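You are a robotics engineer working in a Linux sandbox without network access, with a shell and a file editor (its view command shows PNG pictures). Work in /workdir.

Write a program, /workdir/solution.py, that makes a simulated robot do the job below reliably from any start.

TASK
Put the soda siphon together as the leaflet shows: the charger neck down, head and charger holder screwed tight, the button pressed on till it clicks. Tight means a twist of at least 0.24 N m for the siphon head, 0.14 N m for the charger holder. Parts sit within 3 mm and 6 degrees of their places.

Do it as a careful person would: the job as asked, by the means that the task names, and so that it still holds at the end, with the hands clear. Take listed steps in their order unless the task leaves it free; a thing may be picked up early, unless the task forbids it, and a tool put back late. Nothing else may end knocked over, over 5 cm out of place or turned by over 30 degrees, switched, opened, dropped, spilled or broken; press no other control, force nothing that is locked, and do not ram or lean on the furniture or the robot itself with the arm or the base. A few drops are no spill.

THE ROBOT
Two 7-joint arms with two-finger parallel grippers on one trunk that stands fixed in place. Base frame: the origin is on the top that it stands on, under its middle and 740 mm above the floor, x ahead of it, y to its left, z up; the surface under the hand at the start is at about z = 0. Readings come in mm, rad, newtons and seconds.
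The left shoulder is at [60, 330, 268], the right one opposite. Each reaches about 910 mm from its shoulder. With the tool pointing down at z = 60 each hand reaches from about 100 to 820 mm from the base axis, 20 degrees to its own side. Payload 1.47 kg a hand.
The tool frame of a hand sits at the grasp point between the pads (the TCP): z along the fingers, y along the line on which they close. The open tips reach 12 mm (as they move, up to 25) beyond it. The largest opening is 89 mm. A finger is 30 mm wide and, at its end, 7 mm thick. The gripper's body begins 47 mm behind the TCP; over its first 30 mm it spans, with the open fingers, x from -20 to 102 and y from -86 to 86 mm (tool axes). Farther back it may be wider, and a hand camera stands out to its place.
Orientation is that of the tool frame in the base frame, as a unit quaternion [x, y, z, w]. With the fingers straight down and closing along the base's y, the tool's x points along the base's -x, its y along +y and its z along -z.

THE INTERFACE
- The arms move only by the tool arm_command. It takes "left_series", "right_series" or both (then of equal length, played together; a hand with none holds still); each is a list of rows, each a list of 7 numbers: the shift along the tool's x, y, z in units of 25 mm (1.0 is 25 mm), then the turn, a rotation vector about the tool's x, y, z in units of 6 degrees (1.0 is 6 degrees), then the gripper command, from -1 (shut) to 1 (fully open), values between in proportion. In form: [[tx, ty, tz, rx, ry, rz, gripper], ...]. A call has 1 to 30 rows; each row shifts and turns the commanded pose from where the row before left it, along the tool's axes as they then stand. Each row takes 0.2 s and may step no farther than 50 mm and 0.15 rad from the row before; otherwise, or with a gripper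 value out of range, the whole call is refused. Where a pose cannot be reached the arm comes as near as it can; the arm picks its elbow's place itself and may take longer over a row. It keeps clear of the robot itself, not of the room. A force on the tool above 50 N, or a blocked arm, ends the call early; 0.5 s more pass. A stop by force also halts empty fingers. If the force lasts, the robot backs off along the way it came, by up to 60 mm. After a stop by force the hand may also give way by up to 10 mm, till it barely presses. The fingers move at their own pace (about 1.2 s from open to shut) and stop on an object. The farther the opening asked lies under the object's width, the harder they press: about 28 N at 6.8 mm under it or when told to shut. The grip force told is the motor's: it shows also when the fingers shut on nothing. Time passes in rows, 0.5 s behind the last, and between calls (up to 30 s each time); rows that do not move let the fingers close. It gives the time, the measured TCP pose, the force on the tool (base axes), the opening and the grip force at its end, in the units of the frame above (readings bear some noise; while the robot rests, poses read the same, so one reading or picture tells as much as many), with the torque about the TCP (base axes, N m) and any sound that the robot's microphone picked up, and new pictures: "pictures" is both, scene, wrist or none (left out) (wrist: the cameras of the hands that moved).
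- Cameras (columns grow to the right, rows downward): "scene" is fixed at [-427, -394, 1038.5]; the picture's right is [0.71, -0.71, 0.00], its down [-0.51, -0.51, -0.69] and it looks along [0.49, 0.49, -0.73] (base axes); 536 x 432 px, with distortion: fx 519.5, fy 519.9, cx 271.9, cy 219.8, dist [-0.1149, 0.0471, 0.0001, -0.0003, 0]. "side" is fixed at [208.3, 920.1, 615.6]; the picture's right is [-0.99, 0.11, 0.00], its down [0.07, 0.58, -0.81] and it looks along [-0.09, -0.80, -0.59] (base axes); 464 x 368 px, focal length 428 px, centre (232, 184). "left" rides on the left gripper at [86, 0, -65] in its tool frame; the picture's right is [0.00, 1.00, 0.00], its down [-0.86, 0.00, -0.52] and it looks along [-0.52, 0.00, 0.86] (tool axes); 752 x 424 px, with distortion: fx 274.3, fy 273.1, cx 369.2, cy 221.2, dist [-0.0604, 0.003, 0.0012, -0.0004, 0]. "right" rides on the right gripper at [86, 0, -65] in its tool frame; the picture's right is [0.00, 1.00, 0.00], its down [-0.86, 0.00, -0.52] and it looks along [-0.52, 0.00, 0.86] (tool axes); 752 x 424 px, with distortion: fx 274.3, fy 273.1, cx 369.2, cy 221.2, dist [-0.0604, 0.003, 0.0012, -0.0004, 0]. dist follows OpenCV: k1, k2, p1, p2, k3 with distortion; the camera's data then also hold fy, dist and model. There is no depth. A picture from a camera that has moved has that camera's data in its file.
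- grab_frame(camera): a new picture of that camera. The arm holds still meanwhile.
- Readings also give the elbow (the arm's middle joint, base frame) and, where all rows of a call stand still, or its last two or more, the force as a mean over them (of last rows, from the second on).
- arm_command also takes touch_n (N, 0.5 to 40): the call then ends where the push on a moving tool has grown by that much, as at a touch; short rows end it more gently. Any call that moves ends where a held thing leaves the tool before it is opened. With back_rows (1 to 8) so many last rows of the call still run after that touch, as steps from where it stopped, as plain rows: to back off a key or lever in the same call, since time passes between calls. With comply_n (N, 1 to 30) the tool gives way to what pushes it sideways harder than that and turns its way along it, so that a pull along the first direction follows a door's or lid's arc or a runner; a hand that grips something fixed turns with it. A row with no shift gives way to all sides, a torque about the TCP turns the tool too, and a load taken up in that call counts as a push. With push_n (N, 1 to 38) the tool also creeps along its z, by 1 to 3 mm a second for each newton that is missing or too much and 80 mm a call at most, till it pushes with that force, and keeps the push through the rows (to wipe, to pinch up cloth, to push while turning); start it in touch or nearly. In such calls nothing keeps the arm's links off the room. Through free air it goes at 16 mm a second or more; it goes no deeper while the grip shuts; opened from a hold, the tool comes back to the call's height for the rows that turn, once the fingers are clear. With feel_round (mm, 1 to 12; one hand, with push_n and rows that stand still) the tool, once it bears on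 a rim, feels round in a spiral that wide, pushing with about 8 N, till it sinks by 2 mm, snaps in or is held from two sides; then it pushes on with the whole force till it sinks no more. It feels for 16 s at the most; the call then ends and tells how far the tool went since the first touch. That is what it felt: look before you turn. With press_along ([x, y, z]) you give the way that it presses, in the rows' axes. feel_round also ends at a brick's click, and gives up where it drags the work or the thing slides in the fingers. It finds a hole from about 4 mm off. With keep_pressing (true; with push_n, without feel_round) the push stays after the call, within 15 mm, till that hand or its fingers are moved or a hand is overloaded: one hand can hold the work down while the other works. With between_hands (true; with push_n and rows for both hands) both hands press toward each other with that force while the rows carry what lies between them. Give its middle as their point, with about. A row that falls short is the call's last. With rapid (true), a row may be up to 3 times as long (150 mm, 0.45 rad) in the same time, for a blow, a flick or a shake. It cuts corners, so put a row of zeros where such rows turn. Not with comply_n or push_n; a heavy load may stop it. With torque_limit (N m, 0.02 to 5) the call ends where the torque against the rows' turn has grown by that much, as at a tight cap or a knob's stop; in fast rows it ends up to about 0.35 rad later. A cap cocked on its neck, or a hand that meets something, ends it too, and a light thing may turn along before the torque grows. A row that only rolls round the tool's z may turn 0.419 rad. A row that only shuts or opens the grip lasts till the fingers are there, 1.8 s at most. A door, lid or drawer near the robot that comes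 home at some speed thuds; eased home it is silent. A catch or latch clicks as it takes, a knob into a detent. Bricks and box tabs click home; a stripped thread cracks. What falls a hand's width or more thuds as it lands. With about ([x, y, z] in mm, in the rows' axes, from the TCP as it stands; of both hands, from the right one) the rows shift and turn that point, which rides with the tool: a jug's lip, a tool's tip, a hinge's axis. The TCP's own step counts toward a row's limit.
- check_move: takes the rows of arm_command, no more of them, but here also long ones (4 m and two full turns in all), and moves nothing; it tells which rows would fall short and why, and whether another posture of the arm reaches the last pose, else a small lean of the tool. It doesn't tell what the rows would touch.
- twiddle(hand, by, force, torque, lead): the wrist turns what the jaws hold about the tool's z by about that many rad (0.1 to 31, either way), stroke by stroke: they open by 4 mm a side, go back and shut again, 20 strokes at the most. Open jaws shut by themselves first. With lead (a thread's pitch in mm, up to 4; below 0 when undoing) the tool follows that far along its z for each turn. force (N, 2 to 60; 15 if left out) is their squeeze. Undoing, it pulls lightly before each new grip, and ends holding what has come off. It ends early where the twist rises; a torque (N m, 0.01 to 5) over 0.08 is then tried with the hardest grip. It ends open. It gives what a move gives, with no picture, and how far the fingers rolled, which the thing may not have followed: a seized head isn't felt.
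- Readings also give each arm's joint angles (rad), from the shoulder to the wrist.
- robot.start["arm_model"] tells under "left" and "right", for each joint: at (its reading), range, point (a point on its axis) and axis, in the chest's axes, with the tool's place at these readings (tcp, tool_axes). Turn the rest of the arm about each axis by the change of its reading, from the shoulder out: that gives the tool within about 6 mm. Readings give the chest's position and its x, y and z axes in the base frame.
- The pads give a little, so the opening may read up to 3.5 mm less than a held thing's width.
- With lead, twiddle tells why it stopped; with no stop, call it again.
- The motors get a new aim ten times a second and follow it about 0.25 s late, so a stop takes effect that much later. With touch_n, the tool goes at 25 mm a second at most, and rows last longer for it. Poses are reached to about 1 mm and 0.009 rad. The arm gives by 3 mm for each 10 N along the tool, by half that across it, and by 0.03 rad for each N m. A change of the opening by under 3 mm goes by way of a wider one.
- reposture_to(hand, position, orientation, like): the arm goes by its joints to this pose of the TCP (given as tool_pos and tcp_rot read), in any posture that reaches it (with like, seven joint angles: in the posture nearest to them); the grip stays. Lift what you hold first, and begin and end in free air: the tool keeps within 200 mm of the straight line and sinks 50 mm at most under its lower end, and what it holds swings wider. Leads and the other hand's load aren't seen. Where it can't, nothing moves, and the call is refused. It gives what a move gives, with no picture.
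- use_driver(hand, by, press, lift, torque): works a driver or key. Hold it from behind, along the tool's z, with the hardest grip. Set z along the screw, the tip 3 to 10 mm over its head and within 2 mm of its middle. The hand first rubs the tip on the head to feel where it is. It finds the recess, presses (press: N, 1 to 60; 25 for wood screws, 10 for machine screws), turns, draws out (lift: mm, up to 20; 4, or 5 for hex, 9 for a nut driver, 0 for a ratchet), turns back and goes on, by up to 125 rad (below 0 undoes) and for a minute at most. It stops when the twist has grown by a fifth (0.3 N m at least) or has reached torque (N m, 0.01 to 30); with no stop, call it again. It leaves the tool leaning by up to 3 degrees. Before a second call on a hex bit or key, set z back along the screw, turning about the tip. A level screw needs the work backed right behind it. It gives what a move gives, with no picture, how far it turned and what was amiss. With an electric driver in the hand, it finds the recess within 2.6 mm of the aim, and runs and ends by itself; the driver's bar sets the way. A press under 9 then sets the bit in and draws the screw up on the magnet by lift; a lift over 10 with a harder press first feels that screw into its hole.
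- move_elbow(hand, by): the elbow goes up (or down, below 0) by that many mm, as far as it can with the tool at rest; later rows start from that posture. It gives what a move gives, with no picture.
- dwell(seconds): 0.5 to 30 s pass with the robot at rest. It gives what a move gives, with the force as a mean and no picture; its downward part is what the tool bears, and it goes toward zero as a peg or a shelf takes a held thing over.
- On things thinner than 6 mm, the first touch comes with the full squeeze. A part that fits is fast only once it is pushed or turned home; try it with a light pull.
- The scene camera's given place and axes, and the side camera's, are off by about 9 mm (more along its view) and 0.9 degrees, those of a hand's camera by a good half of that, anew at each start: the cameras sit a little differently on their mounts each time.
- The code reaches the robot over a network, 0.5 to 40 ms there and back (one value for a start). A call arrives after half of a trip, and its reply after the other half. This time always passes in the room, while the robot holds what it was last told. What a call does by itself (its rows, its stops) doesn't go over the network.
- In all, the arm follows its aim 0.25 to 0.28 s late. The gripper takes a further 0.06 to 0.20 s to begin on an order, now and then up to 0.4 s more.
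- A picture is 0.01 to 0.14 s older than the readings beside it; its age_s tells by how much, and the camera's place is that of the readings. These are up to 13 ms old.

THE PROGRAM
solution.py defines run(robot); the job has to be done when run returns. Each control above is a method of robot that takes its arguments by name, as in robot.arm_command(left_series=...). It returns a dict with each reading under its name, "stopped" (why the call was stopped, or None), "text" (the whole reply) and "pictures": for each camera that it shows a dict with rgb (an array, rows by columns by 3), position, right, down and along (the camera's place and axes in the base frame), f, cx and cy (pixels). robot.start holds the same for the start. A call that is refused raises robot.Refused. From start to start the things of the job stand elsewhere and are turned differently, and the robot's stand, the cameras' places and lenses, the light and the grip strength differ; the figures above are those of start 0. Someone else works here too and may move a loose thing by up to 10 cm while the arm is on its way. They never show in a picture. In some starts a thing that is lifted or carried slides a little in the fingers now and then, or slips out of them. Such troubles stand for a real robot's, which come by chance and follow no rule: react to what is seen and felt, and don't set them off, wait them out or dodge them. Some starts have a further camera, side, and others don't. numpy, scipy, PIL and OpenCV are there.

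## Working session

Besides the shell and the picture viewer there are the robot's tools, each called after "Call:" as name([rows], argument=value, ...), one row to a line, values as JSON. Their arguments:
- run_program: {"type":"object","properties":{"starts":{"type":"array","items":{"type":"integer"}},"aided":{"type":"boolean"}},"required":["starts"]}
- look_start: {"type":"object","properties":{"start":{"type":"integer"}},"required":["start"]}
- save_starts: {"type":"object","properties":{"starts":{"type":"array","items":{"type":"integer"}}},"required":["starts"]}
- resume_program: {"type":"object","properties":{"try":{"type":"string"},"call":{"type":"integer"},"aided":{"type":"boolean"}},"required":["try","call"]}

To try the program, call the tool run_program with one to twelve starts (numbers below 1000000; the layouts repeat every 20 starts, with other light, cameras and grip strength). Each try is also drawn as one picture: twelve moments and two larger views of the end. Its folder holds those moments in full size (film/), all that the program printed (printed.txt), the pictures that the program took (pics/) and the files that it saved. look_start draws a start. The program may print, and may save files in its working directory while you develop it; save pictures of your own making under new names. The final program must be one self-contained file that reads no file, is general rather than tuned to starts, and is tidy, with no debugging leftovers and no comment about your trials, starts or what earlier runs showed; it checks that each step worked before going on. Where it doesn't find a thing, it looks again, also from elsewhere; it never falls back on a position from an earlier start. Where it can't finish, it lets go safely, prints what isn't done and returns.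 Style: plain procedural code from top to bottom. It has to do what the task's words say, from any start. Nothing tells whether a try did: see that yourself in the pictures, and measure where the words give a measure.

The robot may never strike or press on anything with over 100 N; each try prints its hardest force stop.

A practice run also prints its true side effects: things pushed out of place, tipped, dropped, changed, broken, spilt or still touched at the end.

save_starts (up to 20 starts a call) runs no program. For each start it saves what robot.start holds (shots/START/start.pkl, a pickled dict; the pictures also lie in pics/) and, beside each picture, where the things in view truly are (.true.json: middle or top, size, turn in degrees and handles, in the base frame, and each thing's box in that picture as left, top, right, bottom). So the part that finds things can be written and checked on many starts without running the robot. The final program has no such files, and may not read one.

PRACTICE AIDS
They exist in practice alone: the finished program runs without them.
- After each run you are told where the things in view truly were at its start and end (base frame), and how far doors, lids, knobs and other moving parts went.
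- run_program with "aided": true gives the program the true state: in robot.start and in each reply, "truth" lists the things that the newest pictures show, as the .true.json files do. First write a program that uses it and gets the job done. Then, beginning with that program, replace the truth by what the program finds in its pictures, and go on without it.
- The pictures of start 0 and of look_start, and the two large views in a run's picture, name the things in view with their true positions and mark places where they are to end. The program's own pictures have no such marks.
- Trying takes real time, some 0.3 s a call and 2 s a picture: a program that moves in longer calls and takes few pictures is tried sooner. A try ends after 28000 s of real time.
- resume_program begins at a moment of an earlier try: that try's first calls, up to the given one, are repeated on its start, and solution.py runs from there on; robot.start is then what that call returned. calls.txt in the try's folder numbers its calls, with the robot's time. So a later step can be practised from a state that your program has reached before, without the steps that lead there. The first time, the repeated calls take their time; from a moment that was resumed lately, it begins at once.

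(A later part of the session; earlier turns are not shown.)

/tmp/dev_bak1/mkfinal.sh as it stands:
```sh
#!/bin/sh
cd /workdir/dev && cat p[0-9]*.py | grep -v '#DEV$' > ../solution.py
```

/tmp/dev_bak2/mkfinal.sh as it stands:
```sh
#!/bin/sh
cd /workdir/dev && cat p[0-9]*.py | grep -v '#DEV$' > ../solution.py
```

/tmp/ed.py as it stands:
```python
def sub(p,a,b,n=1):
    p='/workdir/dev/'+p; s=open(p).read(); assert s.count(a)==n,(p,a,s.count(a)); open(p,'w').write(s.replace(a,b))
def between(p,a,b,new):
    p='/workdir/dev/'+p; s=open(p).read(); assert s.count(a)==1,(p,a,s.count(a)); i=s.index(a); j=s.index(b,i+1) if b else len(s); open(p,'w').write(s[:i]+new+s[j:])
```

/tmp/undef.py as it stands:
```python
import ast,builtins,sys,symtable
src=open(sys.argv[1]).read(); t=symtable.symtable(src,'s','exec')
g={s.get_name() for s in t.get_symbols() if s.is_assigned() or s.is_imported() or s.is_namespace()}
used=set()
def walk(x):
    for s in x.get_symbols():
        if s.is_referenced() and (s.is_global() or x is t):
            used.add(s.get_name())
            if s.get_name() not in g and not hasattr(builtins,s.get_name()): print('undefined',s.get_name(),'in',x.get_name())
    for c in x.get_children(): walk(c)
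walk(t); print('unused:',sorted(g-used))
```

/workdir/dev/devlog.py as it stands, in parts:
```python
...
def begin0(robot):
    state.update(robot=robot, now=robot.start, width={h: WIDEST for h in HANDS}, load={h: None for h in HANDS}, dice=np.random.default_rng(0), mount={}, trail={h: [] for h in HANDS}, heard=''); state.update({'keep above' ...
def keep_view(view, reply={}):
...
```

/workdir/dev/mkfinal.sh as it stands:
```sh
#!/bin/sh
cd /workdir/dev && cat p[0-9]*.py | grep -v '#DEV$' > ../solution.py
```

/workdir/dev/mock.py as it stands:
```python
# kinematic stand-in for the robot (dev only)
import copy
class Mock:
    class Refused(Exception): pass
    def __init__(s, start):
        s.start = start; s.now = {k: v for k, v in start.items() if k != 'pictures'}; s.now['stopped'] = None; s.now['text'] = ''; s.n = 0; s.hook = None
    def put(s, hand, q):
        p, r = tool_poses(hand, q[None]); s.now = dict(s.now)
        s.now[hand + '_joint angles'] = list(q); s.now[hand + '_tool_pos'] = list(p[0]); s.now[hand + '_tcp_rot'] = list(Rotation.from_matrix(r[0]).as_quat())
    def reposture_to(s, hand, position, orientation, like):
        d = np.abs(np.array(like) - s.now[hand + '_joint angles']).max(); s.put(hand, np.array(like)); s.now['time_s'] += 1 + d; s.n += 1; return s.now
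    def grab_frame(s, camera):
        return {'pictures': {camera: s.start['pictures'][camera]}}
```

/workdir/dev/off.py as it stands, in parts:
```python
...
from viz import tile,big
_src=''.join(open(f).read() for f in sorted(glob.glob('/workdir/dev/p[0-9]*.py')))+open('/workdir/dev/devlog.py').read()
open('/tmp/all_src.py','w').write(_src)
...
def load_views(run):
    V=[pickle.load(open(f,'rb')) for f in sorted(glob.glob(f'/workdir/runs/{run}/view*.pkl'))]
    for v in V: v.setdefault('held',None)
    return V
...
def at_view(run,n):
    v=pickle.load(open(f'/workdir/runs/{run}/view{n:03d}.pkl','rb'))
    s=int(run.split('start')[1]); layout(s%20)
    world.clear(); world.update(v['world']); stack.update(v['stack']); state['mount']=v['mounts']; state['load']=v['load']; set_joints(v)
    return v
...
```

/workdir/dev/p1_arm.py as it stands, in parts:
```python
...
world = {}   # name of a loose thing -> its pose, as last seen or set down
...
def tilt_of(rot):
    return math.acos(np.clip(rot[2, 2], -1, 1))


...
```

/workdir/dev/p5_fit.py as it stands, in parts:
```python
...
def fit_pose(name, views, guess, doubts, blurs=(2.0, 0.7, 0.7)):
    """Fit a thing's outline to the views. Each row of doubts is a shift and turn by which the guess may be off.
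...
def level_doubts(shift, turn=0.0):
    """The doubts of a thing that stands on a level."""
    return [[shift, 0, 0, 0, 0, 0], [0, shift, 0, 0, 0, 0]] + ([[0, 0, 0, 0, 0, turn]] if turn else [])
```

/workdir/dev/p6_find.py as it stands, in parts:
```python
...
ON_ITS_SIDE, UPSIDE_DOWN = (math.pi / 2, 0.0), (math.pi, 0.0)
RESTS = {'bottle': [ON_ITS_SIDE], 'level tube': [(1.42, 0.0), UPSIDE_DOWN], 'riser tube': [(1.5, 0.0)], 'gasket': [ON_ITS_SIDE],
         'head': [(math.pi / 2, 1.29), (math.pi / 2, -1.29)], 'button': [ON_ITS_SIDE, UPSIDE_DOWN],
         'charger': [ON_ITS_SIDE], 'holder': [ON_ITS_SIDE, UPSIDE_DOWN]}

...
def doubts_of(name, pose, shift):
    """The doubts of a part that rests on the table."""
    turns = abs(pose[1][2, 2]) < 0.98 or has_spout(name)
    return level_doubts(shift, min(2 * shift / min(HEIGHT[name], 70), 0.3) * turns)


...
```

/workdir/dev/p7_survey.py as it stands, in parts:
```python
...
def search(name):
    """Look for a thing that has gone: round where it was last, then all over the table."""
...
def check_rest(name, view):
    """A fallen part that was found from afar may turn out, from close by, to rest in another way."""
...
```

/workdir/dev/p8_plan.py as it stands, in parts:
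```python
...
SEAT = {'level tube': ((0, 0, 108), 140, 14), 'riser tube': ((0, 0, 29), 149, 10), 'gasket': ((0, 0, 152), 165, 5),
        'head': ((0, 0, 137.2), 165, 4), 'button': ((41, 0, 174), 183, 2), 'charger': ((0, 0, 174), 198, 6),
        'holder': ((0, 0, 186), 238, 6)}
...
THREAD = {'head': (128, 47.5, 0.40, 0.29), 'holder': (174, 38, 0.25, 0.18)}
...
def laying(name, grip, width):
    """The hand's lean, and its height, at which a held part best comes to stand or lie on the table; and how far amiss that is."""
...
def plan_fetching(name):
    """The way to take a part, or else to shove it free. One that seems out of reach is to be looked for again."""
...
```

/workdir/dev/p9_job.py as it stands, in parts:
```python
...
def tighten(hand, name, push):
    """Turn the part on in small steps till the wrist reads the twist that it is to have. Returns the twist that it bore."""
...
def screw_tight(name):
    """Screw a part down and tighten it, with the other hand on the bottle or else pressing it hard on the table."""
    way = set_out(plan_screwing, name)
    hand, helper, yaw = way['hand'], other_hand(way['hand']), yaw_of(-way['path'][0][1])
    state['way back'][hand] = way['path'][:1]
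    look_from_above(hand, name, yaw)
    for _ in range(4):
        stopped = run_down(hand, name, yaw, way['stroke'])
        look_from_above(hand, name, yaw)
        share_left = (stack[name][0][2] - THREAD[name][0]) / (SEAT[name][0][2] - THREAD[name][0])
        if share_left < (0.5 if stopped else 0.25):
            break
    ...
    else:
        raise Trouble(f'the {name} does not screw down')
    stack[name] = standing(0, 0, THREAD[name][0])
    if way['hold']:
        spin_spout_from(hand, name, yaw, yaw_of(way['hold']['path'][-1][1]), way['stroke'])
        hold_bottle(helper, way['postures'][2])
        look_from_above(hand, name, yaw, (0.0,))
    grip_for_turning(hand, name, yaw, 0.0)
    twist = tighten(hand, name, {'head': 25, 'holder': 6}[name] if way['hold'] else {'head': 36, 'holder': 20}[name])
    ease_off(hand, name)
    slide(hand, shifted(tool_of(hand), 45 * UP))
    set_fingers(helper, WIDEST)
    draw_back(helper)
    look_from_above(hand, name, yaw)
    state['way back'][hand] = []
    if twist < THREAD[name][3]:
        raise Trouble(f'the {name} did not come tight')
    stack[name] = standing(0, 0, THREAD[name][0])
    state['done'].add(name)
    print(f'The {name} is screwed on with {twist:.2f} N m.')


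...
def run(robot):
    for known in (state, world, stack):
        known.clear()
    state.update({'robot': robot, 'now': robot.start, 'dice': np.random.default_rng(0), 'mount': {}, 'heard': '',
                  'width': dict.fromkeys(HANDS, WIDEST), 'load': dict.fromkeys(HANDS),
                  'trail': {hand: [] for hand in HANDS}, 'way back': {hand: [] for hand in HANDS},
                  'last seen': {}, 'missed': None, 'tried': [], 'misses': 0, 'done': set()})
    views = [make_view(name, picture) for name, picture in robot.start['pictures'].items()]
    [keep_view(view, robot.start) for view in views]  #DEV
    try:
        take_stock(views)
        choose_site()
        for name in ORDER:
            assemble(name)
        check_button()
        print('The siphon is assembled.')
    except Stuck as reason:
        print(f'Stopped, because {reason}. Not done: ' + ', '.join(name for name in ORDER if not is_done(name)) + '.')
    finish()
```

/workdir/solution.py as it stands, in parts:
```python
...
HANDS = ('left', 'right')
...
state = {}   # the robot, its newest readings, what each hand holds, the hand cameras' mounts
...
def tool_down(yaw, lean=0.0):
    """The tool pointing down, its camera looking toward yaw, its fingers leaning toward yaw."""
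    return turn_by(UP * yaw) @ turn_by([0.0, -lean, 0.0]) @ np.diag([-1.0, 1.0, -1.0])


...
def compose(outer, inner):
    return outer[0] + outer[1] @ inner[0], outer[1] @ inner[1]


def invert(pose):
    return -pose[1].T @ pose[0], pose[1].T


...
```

```bash
cd /workdir; for s in 59 61 62; do echo "== $s"; grep -v '^\s*$' runs/041_start$s/printed.txt | grep -n "^Trouble\|^While\|screwed on\|binds\|hemmed" ; done; grep -v '^\s*$' runs/041_start61/printed.txt | awk '/The head sits/{f=1} f{print} /head is screwed/{exit}' | cut -c1-170
```

```text
== 59
36:Trouble: the riser tube left the fingers.
41:Trouble: the riser tube is not on its seat.
71:Trouble: the gasket left the fingers.
135:The head is screwed on with 0.40 N m.
202:The holder is screwed on with 0.23 N m.
== 61
154:Trouble: the head left the fingers.
314:The head is screwed on with 0.37 N m.
363:Trouble: the charger left the fingers.
440:Trouble: the charger does not go in.
480:Trouble: the charger does not go in.
523:Trouble: the charger does not go in.
737:The holder is screwed on with 0.26 N m.
== 62
98:Trouble: the arms found no way there.
110:Trouble: the right hand fell short.
136:The head is screwed on with 0.42 N m.
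190:Trouble: the right hand fell short.
218:The holder is screwed on with 0.23 N m.
The head sits on its seat.
[321] plan_screwing head right rating 15 [ 0.88 -1.52 -0.52  2.66 -0.56  1.93 -1.81] tool z [ 0.  0. -1.]
[323]   call right [ 186.2 -382.   264.7] F [0.2 0.1 0.1] Tz 0.04 w 45.1 0.1  ['head pan, tilt: [-0.225, 1.121]']
[324]   call right [ 194.2 -385.   273. ] F [ 0.2  0.4 -0.1] Tz 0.02 w 45.1 0.0  ['head pan, tilt: [-0.225, 1.121]']
[326]   call right [ 188.7 -382.9  281.2] F [-0.1  0.7 -0.3] Tz 0.0 w 45.1 0.0  ['head pan, tilt: [-0.225, 1.121]']
[327]   call right [ 220.8 -383.2  265. ] F [ 0.5 -0.9 -0.6] Tz 0.04 w 45.1 0.0  ['head pan, tilt: [-0.225, 1.121]']
[328]   call right [ 219.6 -382.7  269.3] F [-0.5  0.6 -0.3] Tz -0.01 w 45.1 0.1  ['head pan, tilt: [-0.225, 1.121]']
[329]   call right [ 219.6 -382.7  269.2] F [-0.3  0.4 -0.4] Tz -0.02 w 61.2 0.0  ['head pan, tilt: [-0.225, 1.121]']
[332]   call right [ 220.6 -382.9  268.9] F [-0.6  0.1  1.3] Tz -0.03 w 61.2 0.1  ['head pan, tilt: [-0.225, 1.121]']
[335]   call right [ 220.6 -382.7  269.3] F [-0.1  0.   0.7] Tz -0.03 w 61.2 0.1  ['head pan, tilt: [-0.225, 1.121]']
[335]   above bottle [ 221.56 -382.47    0.  ] 0.66 off truth [-0.44 -0.47  0.  ] true tilt 0 head off truth [-0.19 -0.65  0.2 ] yaw 0 true tilt 0
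[335]   seated head [ 221.55 -382.32  138.25] 0.73 off truth [-0.2  -0.5   1.25] yaw 0 true tilt 0 
[346]   call right [ 220.4 -382.7  269.2] F [ 0.2 -0.2  0.1] Tz 0.01 w 41.4 0.1  ['head pan, tilt: [-0.225, 1.121]']
[348]   call right [ 222.2 -382.3  214.7] F [ 0.5 -0.3  0. ] Tz 0.03 w 41.4 0.0  ['head pan, tilt: [-0.225, 1.121]']
[349]   call right [ 222.2 -382.2  214.6] F [0.9 0.7 0.9] Tz -0.01 w 26.4 28.2  ['head pan, tilt: [-0.225, 1.121]']
[349]   shut on head 26.4 28.2 [0.9 0.7 0.9]
[350]   call right [ 222.7 -382.4  214.5] F [-1.4  1.8 11.3] Tz 0.06 w 26.4 28.1  ['head pan, tilt: [-0.225, 1.121]']
[355]   call right [ 223.7 -383.3  210.9] F [ 0.4 -2.5 11.7] Tz 0.06 w 26.4 27.8  ['head pan, tilt: [-0.225, 1.121]']
[355]   turned 5.39 of 5.40 z 210.9 [ 0.4 -2.5 11.7] T 0.06
[356]   call right [ 223.2 -382.7  210.8] F [ 1.3 -2.1  2.5] Tz 0.03 w 26.4 28.2  ['head pan, tilt: [-0.225, 1.121]']
[357]   call right [ 222.3 -381.7  208.7] F [-0.3  0.  -0.1] Tz -0.03 w 40.6 0.0  ['head pan, tilt: [-0.225, 1.121]']
[358]   call right [ 223.4 -382.7  212.9] F [0.6 0.1 0.5] Tz -0.01 w 40.6 0.1  ['head pan, tilt: [-0.225, 1.121]']
[361]   call right [ 222.5 -383.5  212.3] F [0.  0.1 0.1] Tz 0.0 w 40.6 0.0  ['head pan, tilt: [-0.225, 1.121]']
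[362]   call right [ 222.9 -382.1  212.3] F [-0.3 -0.9 -0.3] Tz -0.03 w 40.6 0.0  ['head pan, tilt: [-0.225, 1.121]']
[363]   call right [ 222.8 -382.6  212.3] F [-0.3 -0.5 -0.2] Tz -0.04 w 25.5 27.8  ['head pan, tilt: [-0.225, 1.121]']
[363]   shut on head 25.5 27.8 [-0.3 -0.5 -0.2]
[365]   call right [ 223.4 -383.2  212.4] F [-1.9 -1.1 13.6] Tz 0.04 w 25.5 28.1  ['head pan, tilt: [-0.225, 1.121]']
[370]   call right [ 224.6 -381.6  209.2] F [0.7 1.  8.2] Tz 0.08 w 25.5 27.8  ['head pan, tilt: [-0.225, 1.121]']
[370]   turned 5.40 of 5.40 z 209.2 [0.7 1.  8.2] T 0.08
[370]   call right [ 223.8 -382.   209.4] F [1.8 0.5 4.2] Tz 0.01 w 25.5 27.9  ['head pan, tilt: [-0.225, 1.121]']
[372]   call right [ 223.8 -382.   209.4] F [ 0.1  0.2 -0.9] Tz 0.01 w 41.4 0.1  ['head pan, tilt: [-0.225, 1.121]']
[372]   call right [ 222.7 -381.6  207.2] F [-1.3  0.4  0.3] Tz -0.04 w 41.4 0.0  ['head pan, tilt: [-0.225, 1.121]']
[373]   call right [ 223.6 -381.9  210.2] F [-0.2 -1.4 -0.6] Tz -0.01 w 41.4 0.0  ['head pan, tilt: [-0.225, 1.121]']
[377]   call right [ 223.7 -382.4  209.7] F [-0.1 -0.4  0.4] Tz 0.0 w 41.4 0.1  ['head pan, tilt: [-0.225, 1.121]']
[378]   call right [ 223.5 -382.5  210.2] F [-0.5  0.1  0.9] Tz -0.04 w 41.4 0.0  ['head pan, tilt: [-0.225, 1.121]']
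[379]   call right [ 223.6 -382.   210.3] F [1.  0.2 0.2] Tz 0.0 w 25.9 27.6  ['head pan, tilt: [-0.225, 1.121]']
[379]   shut on head 25.9 27.6 [1.  0.2 0.2]
[380]   call right [ 224.9 -382.   210.1] F [-0.4  2.  11.9] Tz -0.03 w 25.9 27.9  ['head pan, tilt: [-0.225, 1.121]']
[385]   call right [ 225.6 -381.8  206.3] F [2.5 0.4 8.2] Tz 0.06 w 25.6 28.4  ['head pan, tilt: [-0.225, 1.121]']
[385]   turned 5.39 of 5.40 z 206.3 [2.5 0.4 8.2] T 0.06
[386]   call right [ 224.4 -381.8  206.6] F [ 1.3 -0.9  3.3] Tz 0.01 w 25.6 27.4  ['head pan, tilt: [-0.225, 1.121]']
[388]   call right [ 224.4 -381.8  206.6] F [0.3 1.2 0.8] Tz -0.01 w 41.4 0.1  ['head pan, tilt: [-0.225, 1.121]']
[389]   call right [ 223.5 -381.8  204.5] F [ 0.2 -0.5 -0.2] Tz 0.0 w 41.4 0.0  ['head pan, tilt: [-0.225, 1.121]']
[389]   call right [ 224.6 -382.1  206.9] F [-0.6  0.   0. ] Tz -0.01 w 41.4 0.1  ['head pan, tilt: [-0.225, 1.121]']
[393]   call right [ 223.9 -381.9  208. ] F [ 0.3  0.5 -0.2] Tz 0.0 w 41.4 0.1  ['head pan, tilt: [-0.225, 1.121]']
[394]   call right [ 225.1 -382.   208.2] F [ 0.2  0.6 -0.1] Tz -0.03 w 41.4 0.1  ['head pan, tilt: [-0.225, 1.121]']
[395]   call right [ 225.2 -382.   208.2] F [0.  0.5 0. ] Tz 0.04 w 26.3 27.8  ['head pan, tilt: [-0.225, 1.121]']
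[395]   shut on head 26.3 27.8 [0.  0.5 0. ]
[396]   call right [ 226.3 -381.9  208. ] F [ 0.3  1.6 12.1] Tz -0.01 w 26.3 27.6  ['head pan, tilt: [-0.225, 1.121]']
[402]   call right [ 226.4 -381.3  204.2] F [ 0.1 -0.7  0.3] Tz -0.02 w 25.8 27.9 stopped in row 22 (right hand): the torque grew by the amount asked; the commanded pose 
[402]   turned 5.40 of 5.40 z 204.2 [ 0.1 -0.7  0.3] T -0.02
[403]   call right [ 226.4 -381.3  204.2] F [ 1.1 -0.2  0. ] Tz 0.02 w 25.8 27.7  ['head pan, tilt: [-0.225, 1.121]']
[404]   call right [ 226.4 -381.3  204.1] F [-0.1 -0.3  1.1] Tz 0.02 w 41.4 0.1  ['head pan, tilt: [-0.225, 1.121]']
[405]   call right [ 226.3 -381.2  205.2] F [-0.6 -0.4  0.7] Tz 0.01 w 41.4 0.0  ['head pan, tilt: [-0.225, 1.121]']
[409]   call right [ 226.5 -381.4  205.4] F [-0.8 -0.4  0. ] Tz 0.0 w 41.4 0.1  ['head pan, tilt: [-0.225, 1.121]']
[410]   call right [ 227.5 -380.9  260.3] F [ 0.2 -0.8 -0.2] Tz 0.0 w 41.4 0.1  ['head pan, tilt: [-0.225, 1.121]']
[411]   call right [ 227.5 -380.9  260.3] F [ 0.7  0.8 -0.9] Tz -0.03 w 61.0 0.0  ['head pan, tilt: [-0.225, 1.121]']
[414]   call right [ 224.4 -381.1  259.7] F [-0.9 -0.5 -0.1] Tz 0.01 w 61.0 0.0  ['head pan, tilt: [-0.225, 1.121]']
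[417]   call right [ 226.6 -382.3  260. ] F [ 0.5 -0.3  0.1] Tz -0.01 w 61.0 0.1  ['head pan, tilt: [-0.225, 1.121]']
[417]   above bottle [ 228.57 -381.79    0.  ] 0.68 off truth [-0.43 -0.79  0.  ] true tilt 0 head off truth [-0.43 -0.74  0.  ] yaw -1 true tilt 0
[417]   seated head [ 228.44 -381.47  129.45] 0.78 off truth [-0.55 -0.42  1.45] yaw -1 true tilt 0 
[426]   call right [ 226.6 -382.4  259.9] F [ 0.   0.5 -0.1] Tz -0.04 w 41.3 0.1  ['head pan, tilt: [-0.225, 1.121]']
[426] plan_hold left left rating 20 [ 0.06  1.21  1.19  2.14 -0.23 -0.26  2.05] tool z [-0.24 -0.89 -0.39]
[430]   call left [487.7 283.7 391. ] F [-0.7 -0.2 -0.1] Tz 0.02 w 88.9 0.1  ['head pan, tilt: [-0.225, 1.121]']
[432]   call left [ 204.7 -169.3  372.1] F [ 0.6  0.2 -0.1] Tz 0.0 w 88.9 0.1  ['head pan, tilt: [-0.225, 1.121]']
[434]   call left [ 243.7 -248.9  155.8] F [0.7 0.2 0.3] Tz 0.0 w 88.9 0.0  ['head pan, tilt: [-0.225, 1.121]']
[436]   call left [ 254.4 -287.3  132.1] F [-0.3 -0.7  0.1] Tz 0.01 w 88.9 0.0  ['head pan, tilt: [-0.225, 1.121]']
[437]   call left [ 240.9 -330.6   99.8] F [ 0.4  0.5 -0.5] Tz 0.05 w 88.9 0.0  ['head pan, tilt: [-0.225, 1.121]']
[440]   call left [ 231.3 -373.4   92.9] F [-1.4  0.3 -0.7] Tz 0.03 w 88.9 0.0  ['head pan, tilt: [-0.225, 1.121]']
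[441]   call left [ 230.5 -373.5   92.7] F [-0.6  0.1  0.3] Tz 0.02 w 59.2 27.9  ['head pan, tilt: [-0.225, 1.121]']
[441]   shut on bottle 59.2 27.9 [-0.6  0.1  0.3]
[442]   call right [ 228.9 -382.1  260.9] F [-0.7 -0.2 -0.3] Tz 0.02 w 41.3 0.0  ['head pan, tilt: [-0.225, 1.121]']
[443]   call right [ 228.9 -382.1  260.8] F [-1.1  0.   0.3] Tz 0.01 w 61.1 0.0  ['head pan, tilt: [-0.225, 1.121]']
[444]   call right [ 228.9 -382.   260.8] F [-0.8 -0.3 -0.9] Tz -0.03 w 61.1 0.0  ['head pan, tilt: [-0.225, 1.121]']
[444]   above bottle [ 228.99 -381.77    0.  ] 0.73 off truth [-0.01 -0.77  0.  ] true tilt 0 head off truth [-0.01 -0.73  0.  ] yaw -0 true tilt 0
[444]   seated head [ 228.96 -381.67  128.26] 0.74 off truth [-0.04 -0.62  0.26] yaw -0 true tilt 0 
[448]   call right [ 228.9 -382.   260.8] F [ 0.4 -0.5  0.4] Tz 0.0 w 41.0 0.0  ['head pan, tilt: [-0.225, 1.121]']
[450]   call right [ 228.  -380.6  199.3] F [ 0.3 -0.3 -0.1] Tz 0.03 w 41.0 0.0  ['head pan, tilt: [-0.225, 1.121]']
[451]   call right [ 229.2 -381.6  199.9] F [ 0.7 -0.1 -1.8] Tz -0.03 w 41.0 0.0  ['head pan, tilt: [-0.225, 1.121]']
[452]   call right [ 229.3 -381.7  201. ] F [0.9 1.6 0.6] Tz 0.03 w 26.0 28.2  ['head pan, tilt: [-0.225, 1.121]']
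[452]   shut on head 26.0 28.2 [0.9 1.6 0.6]
[454]   call right [ 230.  -382.3  199.3] F [-4.5  3.5 25. ] Tz -0.01 w 26.0 27.9  ['head pan, tilt: [-0.225, 1.121]']
[455]   call right [ 230.  -382.3  199.3] F [-4.8  3.2 25. ] Tz 0.13 w 26.0 28.3  ['head pan, tilt: [-0.225, 1.121]']
[455]   turned 0.04 of 0.05 z 199.3 [-4.8  3.2 25. ] T 0.13
[457]   call right [ 230.1 -382.4  199.3] F [-6.1  4.  25.5] Tz 0.18 w 26.0 27.8  ['head pan, tilt: [-0.225, 1.121]']
[457]   turned 0.05 of 0.05 z 199.3 [-6.1  4.  25.5] T 0.18
[458]   call right [ 230.2 -382.4  199.2] F [-5.5  3.5 24.4] Tz 0.21 w 26.0 28.3  ['head pan, tilt: [-0.225, 1.121]']
[458]   turned 0.05 of 0.05 z 199.2 [-5.5  3.5 24.4] T 0.21
[460]   call right [ 230.3 -382.3  199.2] F [-5.6  3.9 24.1] Tz 0.24 w 26.0 28.2  ['head pan, tilt: [-0.225, 1.121]']
[460]   turned 0.05 of 0.05 z 199.2 [-5.6  3.9 24.1] T 0.24
[462]   call right [ 230.3 -382.3  199.2] F [-5.1  4.2 24.6] Tz 0.24 w 26.0 27.9  ['head pan, tilt: [-0.225, 1.121]']
[462]   turned 0.05 of 0.05 z 199.2 [-5.1  4.2 24.6] T 0.24
[463]   call right [ 230.5 -381.8  199.1] F [-4.2  3.3 25.7] Tz 0.25 w 26.0 27.7  ['head pan, tilt: [-0.225, 1.121]']
[463]   turned 0.05 of 0.05 z 199.1 [-4.2  3.3 25.7] T 0.25
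[465]   call right [ 230.8 -381.9  198.9] F [-3.3  4.5 24.7] Tz 0.3 w 26.0 28.3  ['head pan, tilt: [-0.225, 1.121]']
[465]   turned 0.05 of 0.05 z 198.9 [-3.3  4.5 24.7] T 0.3
[466]   call right [ 230.9 -382.3  198.9] F [-4.3  5.2 26.8] Tz 0.36 w 26.0 27.8  ['head pan, tilt: [-0.225, 1.121]']
[466]   turned 0.05 of 0.05 z 198.9 [-4.3  5.2 26.8] T 0.36
[468]   call right [ 230.8 -381.9  198.8] F [-2.6  3.2 24.3] Tz 0.46 w 26.0 27.8  ['head pan, tilt: [-0.225, 1.121]']
[468]   turned 0.05 of 0.05 z 198.8 [-2.6  3.2 24.3] T 0.46
[468]   call right [ 229.5 -381.4  199.1] F [-0.1  3.   3.9] Tz 0.29 w 26.0 27.8  ['head pan, tilt: [-0.225, 1.121]']
[470]   call right [ 229.3 -381.1  199. ] F [-0.6  0.  -1. ] Tz 0.03 w 40.6 0.1  ['head pan, tilt: [-0.225, 1.121]']
[471]   call right [ 229.8 -381.9  243.4] F [-0.2 -0.5 -1.4] Tz 0.01 w 40.6 0.0  ['head pan, tilt: [-0.225, 1.121]']
[472]   call left [ 231.1 -373.1   92.5] F [-0.2  0.5 -0.4] Tz 0.0 w 88.2 0.1  ['head pan, tilt: [-0.225, 1.121]']
[474]   call left [ 243.2 -330.4  100.4] F [0.4 1.  0.1] Tz 0.01 w 88.2 0.0  ['head pan, tilt: [-0.225, 1.121]']
[475]   call left [ 253.3 -286.5  131.1] F [-0.4 -0.4  0.1] Tz 0.04 w 88.2 0.1  ['head pan, tilt: [-0.225, 1.121]']
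[477]   call right [ 228.8 -381.5  260.2] F [-0.6  0.2  0. ] Tz 0.0 w 40.6 0.0  ['head pan, tilt: [-0.225, 1.121]']
[478]   call right [ 228.8 -381.5  260.1] F [-0.5 -0.3 -0.4] Tz 0.0 w 61.6 0.1  ['head pan, tilt: [-0.225, 1.121]']
[481]   call right [ 229.9 -380.6  260.2] F [ 0.3  0.  -0.1] Tz -0.01 w 61.6 0.1  ['head pan, tilt: [-0.225, 1.121]']
[484]   call right [ 229.4 -381.6  260.2] F [-0.7 -0.1  0.7] Tz -0.02 w 61.6 0.1  ['head pan, tilt: [-0.225, 1.121]']
[484]   above bottle [ 228.85 -380.22    0.  ] 0.71 off truth [-0.15 -1.22  0.  ] true tilt 0 head off truth [-0.04 -0.98  0.26] yaw -0 true tilt 0
[484]   seated head [ 228.83 -380.11  128.89] 0.75 off truth [-0.06 -0.87  0.89] yaw -0 true tilt 0 
[492]   call right [ 229.4 -381.7  260.1] F [ 0.   0.2 -0.7] Tz -0.03 w 40.6 0.0  ['head pan, tilt: [-0.225, 1.121]']
The head is screwed on with 0.37 N m.
```

```bash
cd /workdir; sh dev/mkfinal.sh; cmp solution.py dev/final_040.bak && echo restored; grep -v '^\s*$' runs/041_start61/printed.txt | grep -v "\['head pan, tilt: [^']*'\]$" | awk '/The button sits/{f=1} f{print} /charger sits/{exit}' | cut -c1-215
```

```text
restored
The button sits on its seat.
[534] plan_fetching charger right rating 36 [ 1.25  0.54 -0.    1.61  0.    1.   -2.24] tool z [ 0.  0. -1.]
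[543]   look charger [252.04 239.42   0.  ] 0.78 off truth [0.04 0.42 0.  ] true tilt 0 
[548]   shut on charger 17.6 27.7 [-0.1  0.6  0.7]
[550] plan_placing charger right rating 35 [-0.25 -1.02  0.08  2.64  0.07  1.52  2.23] tool z [-0.  0. -1.]
[553]   call right [409.3 -27.4 263.8] F [ 2.8 -4.3  2.9] Tz -0.01 w 0.0 22.8 stopped (right hand): the held thing left the tool; the commanded pose is now the measured ['head pan, tilt: [-0.225, 1.121]', 'heard: th
Trouble: the charger left the fingers.
[553] ^
[595] found charger [382.97  86.27   0.  ] 0.60 off [-2.03 -3.73  0.  ]
[595] plan_fetching charger right rating 36 [ 0.91  0.31 -0.    1.96  0.    0.88 -2.23] tool z [ 0.  0. -1.]
[608]   look charger [382.92  88.96   0.  ] 0.49 off truth [-2.08 -1.04  0.  ] true tilt 180 
[608]   rest charger 19.259564697598222 15.4249084610977 0.0 1.5707963267948963
[614]   shut on charger 18.0 27.6 [ 1.3 -1.1  0.1]
[617] plan_placing charger right rating 35 [-0.32 -1.26 -0.07  2.71 -0.07  1.69 -0.7 ] tool z [-0.  0. -1.]
[621]   look bottle [ 228.14 -380.74    0.  ] 0.78 off truth [-0.86 -1.74  0.  ] true tilt 0 head off truth [-0.42 -1.15  0.  ] yaw -0 true tilt 0
[621]   load charger slid [-0.73  0.32 -1.14] swung -0.0 0.33 off truth [1.55 0.44 2.14] true tilt 180 | before off truth [2.12 0.99 1.  ] true tilt 180
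[628]   lowered charger short 8.8 aside [ 1.12 -0.07] [0.  1.3 0.9] 
[634]   lowered charger short 8.8 aside [-0.18  0.53] [0.5 0.7 1.5] 
[641]   lowered charger short 8.9 aside [1.42 0.73] [0.8 0.4 0.3] 
[647]   lowered charger short 8.9 aside [-0.08  0.33] [ 0.6  1.  -0.1] 
[653]   lowered charger short 9.0 aside [ 0.02 -0.47] [ 1.7 -0.4  0.5] 
[659]   lowered charger short 8.6 aside [1.93 1.06] [ 0.8 -0.7  0.6] 
Trouble: the charger does not go in.
[660] ^
[662] plan_placing charger right rating 35 [-0.26 -1.2   0.1   2.7   0.1   1.64  1.18] tool z [ 0.  0. -1.]
[665]   look bottle [ 227.68 -380.06    0.  ] 0.76 off truth [-1.32 -1.06  0.  ] true tilt 0 head off truth [-0.89 -0.46  0.  ] yaw 0 true tilt 0
[665]   load charger slid [ 0.83  0.07 -0.17] swung 0.4 0.31 off truth [-0.22 -2.95  2.4 ] true tilt 180 | before off truth [-0.29 -2.12  2.24] true tilt 180
[672]   lowered charger short 10.5 aside [ 0.31 -0.57] [-0.6 -0.3  0.7] 
[677]   lowered charger short 10.4 aside [ 0.96 -0.26] [ 0.3 -1.2  0.6] 
[682]   lowered charger short 10.4 aside [-0.48 -0.77] [ 1.1 -0.8 -0.1] 
[688]   lowered charger short 10.3 aside [ 0.11 -2.23] [ 0.7  0.3 -0.6] 
[692]   lowered charger short 10.8 aside [2.15 1.69] [ 0.5 -0.6  1.2] 
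[696]   lowered charger short 10.6 aside [-1.51 -0.96] [ 1.5 -0.2  1.1] 
Trouble: the charger does not go in.
[697] ^
[699] plan_placing charger right rating 35 [-0.31 -1.   -0.07  2.64 -0.07  1.49 -2.44] tool z [ 0.   -0.01 -1.  ]
[705]   look bottle [ 228.76 -380.11    0.  ] 0.78 off truth [-0.24 -1.11  0.  ] true tilt 0 head off truth [ 0.19 -0.51  0.  ] yaw 0 true tilt 0
[705]   load charger slid [ 0.48 -0.4   2.77] swung -0.9 0.33 off truth [-1.11  2.25  3.12] true tilt 179 | before off truth [-0.53  2.07  5.9 ] true tilt 179
[712]   lowered charger short 10.1 aside [ 0.89 -0.03] [-0.9  0.   0.5] 
[717]   lowered charger short 10.3 aside [ 1.52 -1.52] [-0.8  1.   0.2] 
[721]   lowered charger short 9.8 aside [0.84 1.33] [-0.9  0.3  0.8] 
[727]   lowered charger short 13.0 aside [-0.44 -1.23] [-0.7 -0.4  0.4] 
[732]   lowered charger short 12.8 aside [1.67 1.33] [-0.7  1.   0.7] 
[737]   lowered charger short 12.5 aside [-1.97  0.68] [0.4 0.9 0.4] 
Trouble: the charger does not go in.
[738] ^
[740] plan_laying right right rating 33 [ 1.73  0.98 -0.88  1.44  0.23  1.87  2.5 ] tool z [-0.14 -0.8  -0.58]
[801] found charger [291.93  29.53   8.7 ] 0.66 off [ 4.93 30.53 10.7 ]
[801] plan_fetching charger right rating 34 [ 1.06 -0.19 -0.14  2.73  0.23  0.38  2.47] tool z [ 0.05  0.24 -0.97]
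[812]   look charger [291.32  30.23   8.7 ] 0.69 off truth [ 4.32 31.23 10.7 ] true tilt 90 
[812]   rest charger 42.17808379282526 30.98143329232854 1.5707963267948963 1.5707963267948963
[818]   shut on charger 17.4 28.1 [0.5 0.1 0.8]
[820] plan_placing charger right rating 33 [-1.33 -0.11 -0.32  2.38  0.49  2.08 -2.72] tool z [ 0.48  0.84 -0.26]
[830]   look bottle [ 229.43 -379.67    0.  ] 0.68 off truth [0.43 0.33 0.  ] true tilt 0 head off truth [ 0.86 -0.07  0.  ] yaw -1 true tilt 0
[830]   load charger slid [-0.41  0.45 -0.71] swung -0.7 0.51 off truth [-0.01 -1.11  0.45] true tilt 0 | before off truth [-0.01 -0.2   0.67] true tilt 0
[836]   lowered charger short -0.0 aside [-0.06  0.45] [-0.7 -0.8  1.5] 
[841] plan_looking right rating 36 [ 0.3  -1.15 -0.22  2.53 -0.2   1.75  1.57] tool z [ 0.  0. -1.]
[849]   look bottle [ 227.62 -379.99    0.  ] 0.71 off truth [-1.38  0.01  0.  ] true tilt 0 head off truth [-0.94 -0.39  0.  ] yaw -0 true tilt 0
[852]   seated charger [ 227.61 -379.66  174.9 ] 0.64 off truth [-1.39 -0.66  0.9 ] true tilt 0 
The charger sits on its seat.
```

```bash
cd /workdir; grep -v '^\s*$' runs/041_start62/printed.txt | sed -n '72,125p;178,200p' | cut -c1-200
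```

```text
[331]   turned 1.79 of 1.80 z 209.6 [ 0.4  2.4 10.9] T 0.02
[338]   shut on head 26.4 27.6 [-0.3 -0.6  0.6]
[342]   turned 1.80 of 1.80 z 208.5 [-0.2  1.5 10. ] T 0.07
[349]   shut on head 25.6 27.8 [-0.8 -0.1 -0.2]
[352]   turned 1.79 of 1.80 z 208.2 [0.5 2.7 9.8] T 0.02
[361]   shut on head 26.4 28.1 [ 0.8  0.3 -0.1]
[364]   turned 1.79 of 1.80 z 208.2 [ 0.   0.7 11. ] T 0.01
[372]   shut on head 25.9 27.9 [0.7 0.1 0.4]
[376]   turned 1.80 of 1.80 z 207.1 [-0.1  2.6  9.7] T 0.05
[383]   shut on head 25.9 27.2 [ 0.7 -0.8 -0.3]
[386]   turned 1.80 of 1.80 z 206.4 [ 1.   2.9 10.6] T 0.02
[394]   shut on head 26.5 27.8 [0.2 0.2 1.3]
[397]   turned 1.80 of 1.80 z 204.7 [ 0.2 -1.4 10.5] T 0.08
[405]   shut on head 25.4 27.8 [ 0.5 -0.1  0.6]
[408]   call right [230.4 202.5 206. ] F [-0.4 -1.3  0.4] Tz 0.0 w 25.4 27.8 stopped in row 5 (right hand): the torque grew by the amount asked; the commanded pose is  
[408]   turned 0.86 of 1.80 z 206.0 [-0.4 -1.3  0.4] T 0.0
[415]   call right [230.1 203.1 260.3] F [-0.2 -1.  -0.2] Tz -0.02 w 61.1 0.2  ['right hand out of reach, approached as far as the arm can: row 1 (row 1: the arm would meet the other arm; short by 0.0
[416]   above bottle [229.47 201.88   0.  ] 0.73 off truth [-0.53 -1.12  0.  ] true tilt 0 head off truth [-0.28 -0.3   0.  ] yaw 1 true tilt 0
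[416]   seated head [229.58 202.2  128.69] 0.79 off truth [-0.17  0.02  0.69] yaw 1 true tilt 0 
[425] plan_hold left left rating 22 [ 0.19  0.45 -0.12  2.    0.35  1.85  0.19] tool z [-0.89 -0.24 -0.39]
[428] no route left [ 0.19  0.45 -0.12  2.    0.35  1.85  0.19]
[428] plan_hold left left rating 22 [-0.49  0.71  0.84  1.89 -0.02  1.85  0.54] tool z [-0.92  0.   -0.39]
[428] no route left [-0.49  0.71  0.84  1.89 -0.02  1.85  0.54]
[428] plan_hold left left rating 0 [ 1.64 -0.22  0.55  2.87 -0.59  1.47 -0.38] tool z [ 0.89  0.24 -0.39]
[437]   POSTURE differs [-0.19 -0.86 -0.28  1.58  0.24  1.9  -0.99] [-0.74 -0.75 -0.23  1.54  0.53  2.05 -1.31]
[437] refused left [-110.51  313.6   735.99] [ 0.26 -1.55 -0.19  1.55  0.61  1.69 -2.08]
Trouble: the arms found no way there.
[437] ^
[438] plan_screwing head left rating 22 [-0.29 -1.23  0.57  2.65  0.53  1.66  2.06] tool z [ 0.  0. -1.]
[458]   above bottle [230.4  202.64   0.  ] 0.67 off truth [ 0.4  -0.36  0.  ] true tilt 0 head off truth [0.65 0.45 0.  ] yaw 0 true tilt 0
[458]   seated head [230.41 202.8  128.51] 0.68 off truth [0.66 0.62 0.51] yaw 0 true tilt 0 
[472]   shut on head 25.6 28.1 [-0.7 -0.2 -0.9]
[475]   call left [231.5 202.3 205.9] F [-0.6  1.8  1.6] Tz 0.0 w 25.6 27.8 stopped in row 4 (left hand): the torque grew by the amount asked; the commanded pose is n 
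[475]   turned 0.76 of 5.40 z 205.9 [-0.6  1.8  1.6] T 0.0
[488]   above bottle [231.49 202.09   0.  ] 0.71 off truth [0.49 0.09 0.  ] true tilt 0 head off truth [ 0.68 -0.12  0.18] yaw -0 true tilt 0
[488]   seated head [231.44 202.05 128.06] 0.73 off truth [ 0.63 -0.16  0.06] yaw -0 true tilt 0 
[499] plan_hold right right rating 17 [-0.67 -0.7   2.22  2.83  0.32 -1.06 -2.53] tool z [ 0.46  0.8  -0.39]
[514]   call right [209.3 163.8  98.2] F [ 0.8 -0.3 -0.1] Tz -0.03 w 88.7 0.1  ["right hand out of reach, approached as far as the arm can: row 3 (row 3: the arm would meet the robot's body; short by 
Trouble: the right hand fell short.
[514] ^
[517] plan_screwing head left rating 12 [-0.81 -1.58  0.67  2.59  0.75  2.01  1.3 ] tool z [ 0.  0. -1.]
[538]   above bottle [231.42 201.75   0.  ] 0.71 off truth [ 0.42 -0.25  0.  ] true tilt 0 head off truth [ 0.6  -0.45  0.  ] yaw -0 true tilt 0
[538]   seated head [231.44 201.85 128.34] 0.73 off truth [ 0.63 -0.36  0.34] yaw -0 true tilt 0 
[552]   shut on head 25.9 28.7 [ 0.  -0.4 -0.6]
[554]   call left [231.9 201.4 206.2] F [-0.2  0.8  0.8] Tz 0.03 w 25.9 28.1 stopped in row 3 (left hand): the torque grew by the amount asked; the commanded pose is n 
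[554]   turned 0.54 of 5.40 z 206.2 [-0.2  0.8  0.8] T 0.03
[567]   above bottle [232.04 201.04   0.  ] 0.71 off truth [0.04 0.04 0.  ] true tilt 0 head off truth [ 0.15 -0.17  0.11] yaw -0 true tilt 0
[567]   seated head [232.06 201.05 128.1 ] 0.73 off truth [ 0.17 -0.17  0.1 ] yaw -0 true tilt 0 
[579] plan_hold right right rating 7 [ 1.95  0.49 -0.38  2.8   0.47 -1.18 -2.92] tool z [ 0.46  0.8  -0.39]
[593]   shut on bottle 60.1 27.7 [ 0.3  0.7 -0.2]
[596]   above bottle [232.49 201.33   0.  ] 0.71 off truth [0.49 0.33 0.  ] true tilt 0 head off truth [0.59 0.11 0.  ] yaw -0 true tilt 0
[596]   seated head [232.49 201.3  127.9 ] 0.74 off truth [ 0.6   0.08 -0.1 ] yaw -0 true tilt 0 
[604]   shut on head 25.8 28.1 [-1.6 -1.2 -0.3]
[607]   turned 0.04 of 0.05 z 199.3 [-6.1  2.4 24.5] T 0.13
[822]   turned 5.40 of 5.40 z 247.5 [-0.7  1.2 10.1] T 0.05
[830]   shut on holder 35.8 27.9 [-0.4 -0.6  0.4]
[836]   turned 5.39 of 5.40 z 246.1 [-1.3 -0.5  9.4] T 0.01
[845]   shut on holder 35.5 28.5 [-0.2  0.   1. ]
[851]   turned 5.39 of 5.40 z 244.2 [-0.1  2.7 10.6] T 0.02
[859]   shut on holder 35.7 28.7 [0.9 0.3 0.6]
[864]   call left [234.  200.9 241.5] F [-1.2  0.   0.6] Tz 0.01 w 35.7 28.0 stopped in row 16 (left hand): the torque grew by the amount asked; the commanded pose is  
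[864]   turned 3.76 of 5.40 z 241.5 [-1.2  0.   0.6] T 0.01
[878]   above bottle [233.94 200.65   0.  ] 0.69 off truth [-0.06 -0.35  0.  ] true tilt 0 head off truth [ 0.43 -0.31  0.  ] yaw -0 true tilt 0
[878]   seated holder [233.84 200.5  174.18] 0.75 off truth [-0.16 -0.5   0.18] true tilt 0 
[891] plan_hold right right rating 17 [-0.69 -0.69  2.23  2.83  0.31 -1.07 -2.54] tool z [ 0.46  0.8  -0.39]
[908]   call right [211.7 163.1  98.8] F [0.1 0.  0.3] Tz 0.02 w 88.6 0.2  ["right hand out of reach, approached as far as the arm can: row 3 (row 3: the arm would meet the robot's body; short by 5.0 
Trouble: the right hand fell short.
[908] ^
[911] plan_screwing holder left rating 14 [-0.94 -1.56  0.6   2.47  0.72  2.1   2.63] tool z [ 0.  0. -1.]
[923] refused left [233.94 200.65 291.23] [-0.94 -1.56  0.6   2.47  0.72  2.1   2.63]
[923] plan_screwing holder left rating 14 [ 0.16 -1.    0.29  2.57  0.24  1.55  1.02] tool z [ 0.  0. -1.]
[933]   above bottle [233.58 200.43   0.  ] 0.68 off truth [-0.42 -0.57  0.  ] true tilt 0 head off truth [ 0.06 -0.53  0.  ] yaw -0 true tilt 0
[933]   seated holder [233.74 200.46 174.87] 0.69 off truth [-0.26 -0.54  0.87] true tilt 0 
[949]   shut on holder 35.4 28.3 [-0.3  0.8  1. ]
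[952]   call left [235.4 199.  241.3] F [-0.5  0.   0.7] Tz 0.02 w 35.4 27.6 stopped in row 4 (left hand): the torque grew by the amount asked; the commanded pose is n 
[952]   turned 0.74 of 3.60 z 241.3 [-0.5  0.   0.7] T 0.02
[964]   above bottle [235.48 198.58   0.  ] 0.70 off truth [-0.52 -0.42  0.  ] true tilt 0 head off truth [-0.4  -0.18  0.  ] yaw -1 true tilt 0
```

```bash
cd /workdir; cat > /tmp/t82.py <<'E'
import glob,re,numpy as np,collections
last=collections.defaultdict(list); allsh=[]; H=collections.defaultdict(list)
for f in sorted(glob.glob('/workdir/runs/0[34]*_start*/printed.txt')):
    sh={}; h={}
    for l in open(f):
        if m:=re.search(r'lowered (.*) short (\S+)',l):
            sh[m[1]]=float(m[2])
            if m[1]=='charger' and '041_start61' not in f: allsh.append(float(m[2]))
        if m:=re.search(r'seated (head|holder) \[\s*\S+\s+\S+\s+([\d.]+)',l): h[m[1]]=float(m[2])
        if (m:=re.match(r'The (.*) sits on',l)) and m[1] in sh: last[m[1]].append(sh.pop(m[1]))
        if (m:=re.match(r'The (.*) is screwed',l)) and m[1] in h: H[m[1]].append(h.pop(m[1]))
print('charger let go at',sorted(last['charger'])); print('all',sorted(allsh))
for k in H: print(k,len(H[k]),np.round(np.percentile(H[k],[0,10,50,90,100]),1))
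E
python /tmp/t82.py; cat > /tmp/t83.py <<'E'
exec(open('/workdir/dev/off.py').read())
RESTS['charger'].append(UPSIDE_DOWN) if UPSIDE_DOWN not in RESTS['charger'] else None
import re
for run in sorted(glob.glob('/workdir/runs/041*')+glob.glob('/workdir/runs/03[789]*')):
    run=os.path.basename(run)
    ts=[int(m[1]) for l in open(f'/workdir/runs/{run}/printed.txt') if (m:=re.match(r'\[(\d+)\]   look charger',l))]
    if not ts: continue
    for v in load_views(run):
        if round(v['t']) in ts and 'charger' in v['world'] and tilt_of(v['world']['charger'][1])<0.1:
            w=at_view(run,v['n']); print(run,v['n'],end=' ')
            world['charger']=fit_pose('charger',[w],world['charger'],level_doubts(4.0))[0]
            try: check_rest('charger',w)
            except Trouble as t: print('   ->',t)
E
timeout 550 python /tmp/t83.py
```

```text
charger let go at [-0.1, -0.0, -0.0, 0.0, 0.4, 0.5, 1.7, 2.1]
all [-1.0, -0.9, -0.1, -0.0, 0.0, 0.1, 0.2, 0.3, 0.4, 0.4, 0.4, 0.4, 0.4, 0.5, 0.5, 0.6, 0.7, 0.8, 0.9, 0.9, 0.9, 0.9, 1.0, 1.0, 1.1, 1.1, 1.3, 1.4, 1.4, 1.5, 1.5, 1.6, 1.7, 1.8, 2.1, 2.6]
head 41 [126.8 127.6 128.8 129.2 130. ]
holder 37 [172.9 173.9 175.  175.8 177. ]
037_start41 43 [0]   rest charger 30.031364085793935 21.576959713990398 0.0 3.141592653589793
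037_start43 44 [0]   rest charger 31.37426886526465 21.501244943882803 0.0 3.141592653589793
037_start44 60 [0]   rest charger 41.13187827901652 25.0280123872633 0.0 3.141592653589793
037_start45 41 [0]   rest charger 31.906927902958852 22.099290279190026 0.0 3.141592653589793
037_start47 41 [0]   rest charger 30.131933315815864 21.665182855560538 0.0 3.141592653589793
038_start48 41 [0]   rest charger 47.80930400082917 29.088789464548064 0.0 3.141592653589793
038_start49 40 [0]   rest charger 30.206684683044262 20.97591783278006 0.0 3.141592653589793
038_start51 47 [0]   rest charger 35.83783886341272 25.652548979086667 0.0 3.141592653589793
038_start52 42 [0]   rest charger 35.09079011992271 22.39782111205986 0.0 3.141592653589793
038_start53 39 [0]   rest charger 33.96631582031507 22.658541919205028 0.0 3.141592653589793
038_start54 38 [0]   rest charger 27.743365706527438 21.82620062257607 0.0 3.141592653589793
038_start54 44 [0]   rest charger 28.295482406172077 22.19120046140336 0.0 3.141592653589793
038_start55 39 [0]   rest charger 26.929993720094817 21.123024837571514 0.0 3.141592653589793
039_start21 63 [0]   rest charger 32.393617011448285 22.92045067687121 0.0 3.141592653589793
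039_start25 65 [0]   rest charger 34.92787029609246 22.845336194438353 0.0 3.141592653589793
039_start26 116 [0]   rest charger 32.25875469936765 22.152378549669777 0.0 3.141592653589793
039_start33 64 [0]   rest charger 32.57616985800218 21.80646057611369 0.0 3.141592653589793
039_start38 72 [0]   rest charger 31.832213809264687 20.412011321623865 0.0 3.141592653589793
041_start59 65 [0]   rest charger 31.400591391128557 21.736322664257763 0.0 3.141592653589793
041_start61 47 [0]   rest charger 33.47560697649194 23.210309632746903 0.0 3.141592653589793
041_start61 53 [0]   rest charger 19.17809682215831 31.32609686572195 0.0 3.141592653589793
   -> the charger does not lie as it seemed to
041_start62 49 [0]   rest charger 31.236444048863863 21.37149101361837 0.0 3.141592653589793
```

```bash
cd /workdir; cat > /tmp/e3.py <<'E'
exec(open('/tmp/ed.py').read())
sub('p6_find.py',"'charger': [ON_ITS_SIDE], 'holder'","'charger': [ON_ITS_SIDE, UPSIDE_DOWN], 'holder'")
sub('p8_plan.py',"'charger': ((0, 0, 174), 198, 6),","'charger': ((0, 0, 174), 198, 4.5),")
sub('p9_job.py',"""    twist = tighten(hand, name, {'head': 25, 'holder': 6}[name] if way['hold'] else {'head': 36, 'holder': 20}[name])
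""","""    twists = state['twists'][name]
    twists.append(tighten(hand, name, {'head': 25, 'holder': 6}[name] if way['hold'] else {'head': 36, 'holder': 20}[name]))
""")
sub('p9_job.py',"""    if twist < THREAD[name][3]:
""","""    wanted, least = THREAD[name][2:]
    if max(twists) < max(wanted - 0.04 * len(twists), least):
""")
sub('p9_job.py',"{twist:.2f} N m","{max(twists):.2f} N m")
sub('p9_job.py','''    """Screw a part down and tighten it, with the other hand on the bottle or else pressing it hard on the table."""''',
'''    """Screw a part down and tighten it, with the other hand on the bottle or else pressing it hard on the table.

    Only after several attempts will less than the wanted twist do."""''')
sub('p9_job.py',"'misses': 0, 'done': set()})","'misses': 0, 'twists': {name: [] for name in THREAD}, 'done': set()})")
sub('devlog.py',"'missed': None, 'tried'","'missed': None, 'twists': {n: [] for n in THREAD}, 'tried'")
E
python /tmp/e3.py; sh dev/mkfinal.sh; python /tmp/undef.py solution.py; awk 'length>140{print FNR": "length}' solution.py; diff dev/final_040.bak solution.py
cat > /tmp/t84.py <<'E'
exec(open('/workdir/dev/off.py').read())
w=at_view('041_start61',53)
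world['charger']=fit_pose('charger',[w],world['charger'],level_doubts(4.0))[0]
try: check_rest('charger',w)
except Trouble as t: print(t)
print(world['charger'][0], fit_pose('charger',[w],world['charger'],doubts_of('charger',world['charger'],4.0))[1])
state['site']=None
keep=world['charger']
for k in range(4):
    world['charger']=keep; state['load']=dict.fromkeys(HANDS)
    t=time.time(); way=plan_fetching('charger'); print('shove' if 'to' in way else 'take',way['hand'],round(way['rating']),way['path'][-1][1][:,2],way['path'][-1][0],round(time.time()-t))
    if 'to' not in way:
        g=compose(invert(way['path'][-1]),world.pop('charger')); print('  laying',laying('charger',g,way['part']), 'tilt after', tilt_of(tool_down(0,laying('charger',g,way['part'])[1])@g[1]))
E
timeout 500 python /tmp/t84.py
```

```text
unused: ['run']
1255c1255
<          'charger': [ON_ITS_SIDE], 'holder': [ON_ITS_SIDE, UPSIDE_DOWN]}
---
>          'charger': [ON_ITS_SIDE, UPSIDE_DOWN], 'holder': [ON_ITS_SIDE, UPSIDE_DOWN]}
1491c1491
<         'head': ((0, 0, 137.2), 165, 4), 'button': ((41, 0, 174), 183, 2), 'charger': ((0, 0, 174), 198, 6),
---
>         'head': ((0, 0, 137.2), 165, 4), 'button': ((41, 0, 174), 183, 2), 'charger': ((0, 0, 174), 198, 4.5),
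2200c2200,2202
<     """Screw a part down and tighten it, with the other hand on the bottle or else pressing it hard on the table."""
---
>     """Screw a part down and tighten it, with the other hand on the bottle or else pressing it hard on the table.
> 
>     Only after several attempts will less than the wanted twist do."""
2221c2223,2224
<     twist = tighten(hand, name, {'head': 25, 'holder': 6}[name] if way['hold'] else {'head': 36, 'holder': 20}[name])
---
>     twists = state['twists'][name]
>     twists.append(tighten(hand, name, {'head': 25, 'holder': 6}[name] if way['hold'] else {'head': 36, 'holder': 20}[name]))
2228c2231,2232
<     if twist < THREAD[name][3]:
---
>     wanted, least = THREAD[name][2:]
>     if max(twists) < max(wanted - 0.04 * len(twists), least):
2232c2236
<     print(f'The {name} is screwed on with {twist:.2f} N m.')
---
>     print(f'The {name} is screwed on with {max(twists):.2f} N m.')
2320c2324
<                   'last seen': {}, 'missed': None, 'tried': [], 'misses': 0, 'done': set()})
---
>                   'last seen': {}, 'missed': None, 'tried': [], 'misses': 0, 'twists': {name: [] for name in THREAD}, 'done': set()})
[0]   rest charger 19.17809682215831 31.32609686572195 0.0 3.141592653589793
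the charger does not lie as it seemed to
[384.7   89.17  64.05] 0.7205029526311167
shove right 26 [ 0.4  -0.4  -0.83] [320.84  58.28  30.77] 14
shove right 26 [ 0.4  -0.4  -0.83] [320.84  58.28  30.77] 13
shove right 26 [ 0.4  -0.4  -0.83] [320.84  58.28  30.77] 14
shove right 26 [ 0.4  -0.4  -0.83] [320.84  58.28  30.77] 14
```

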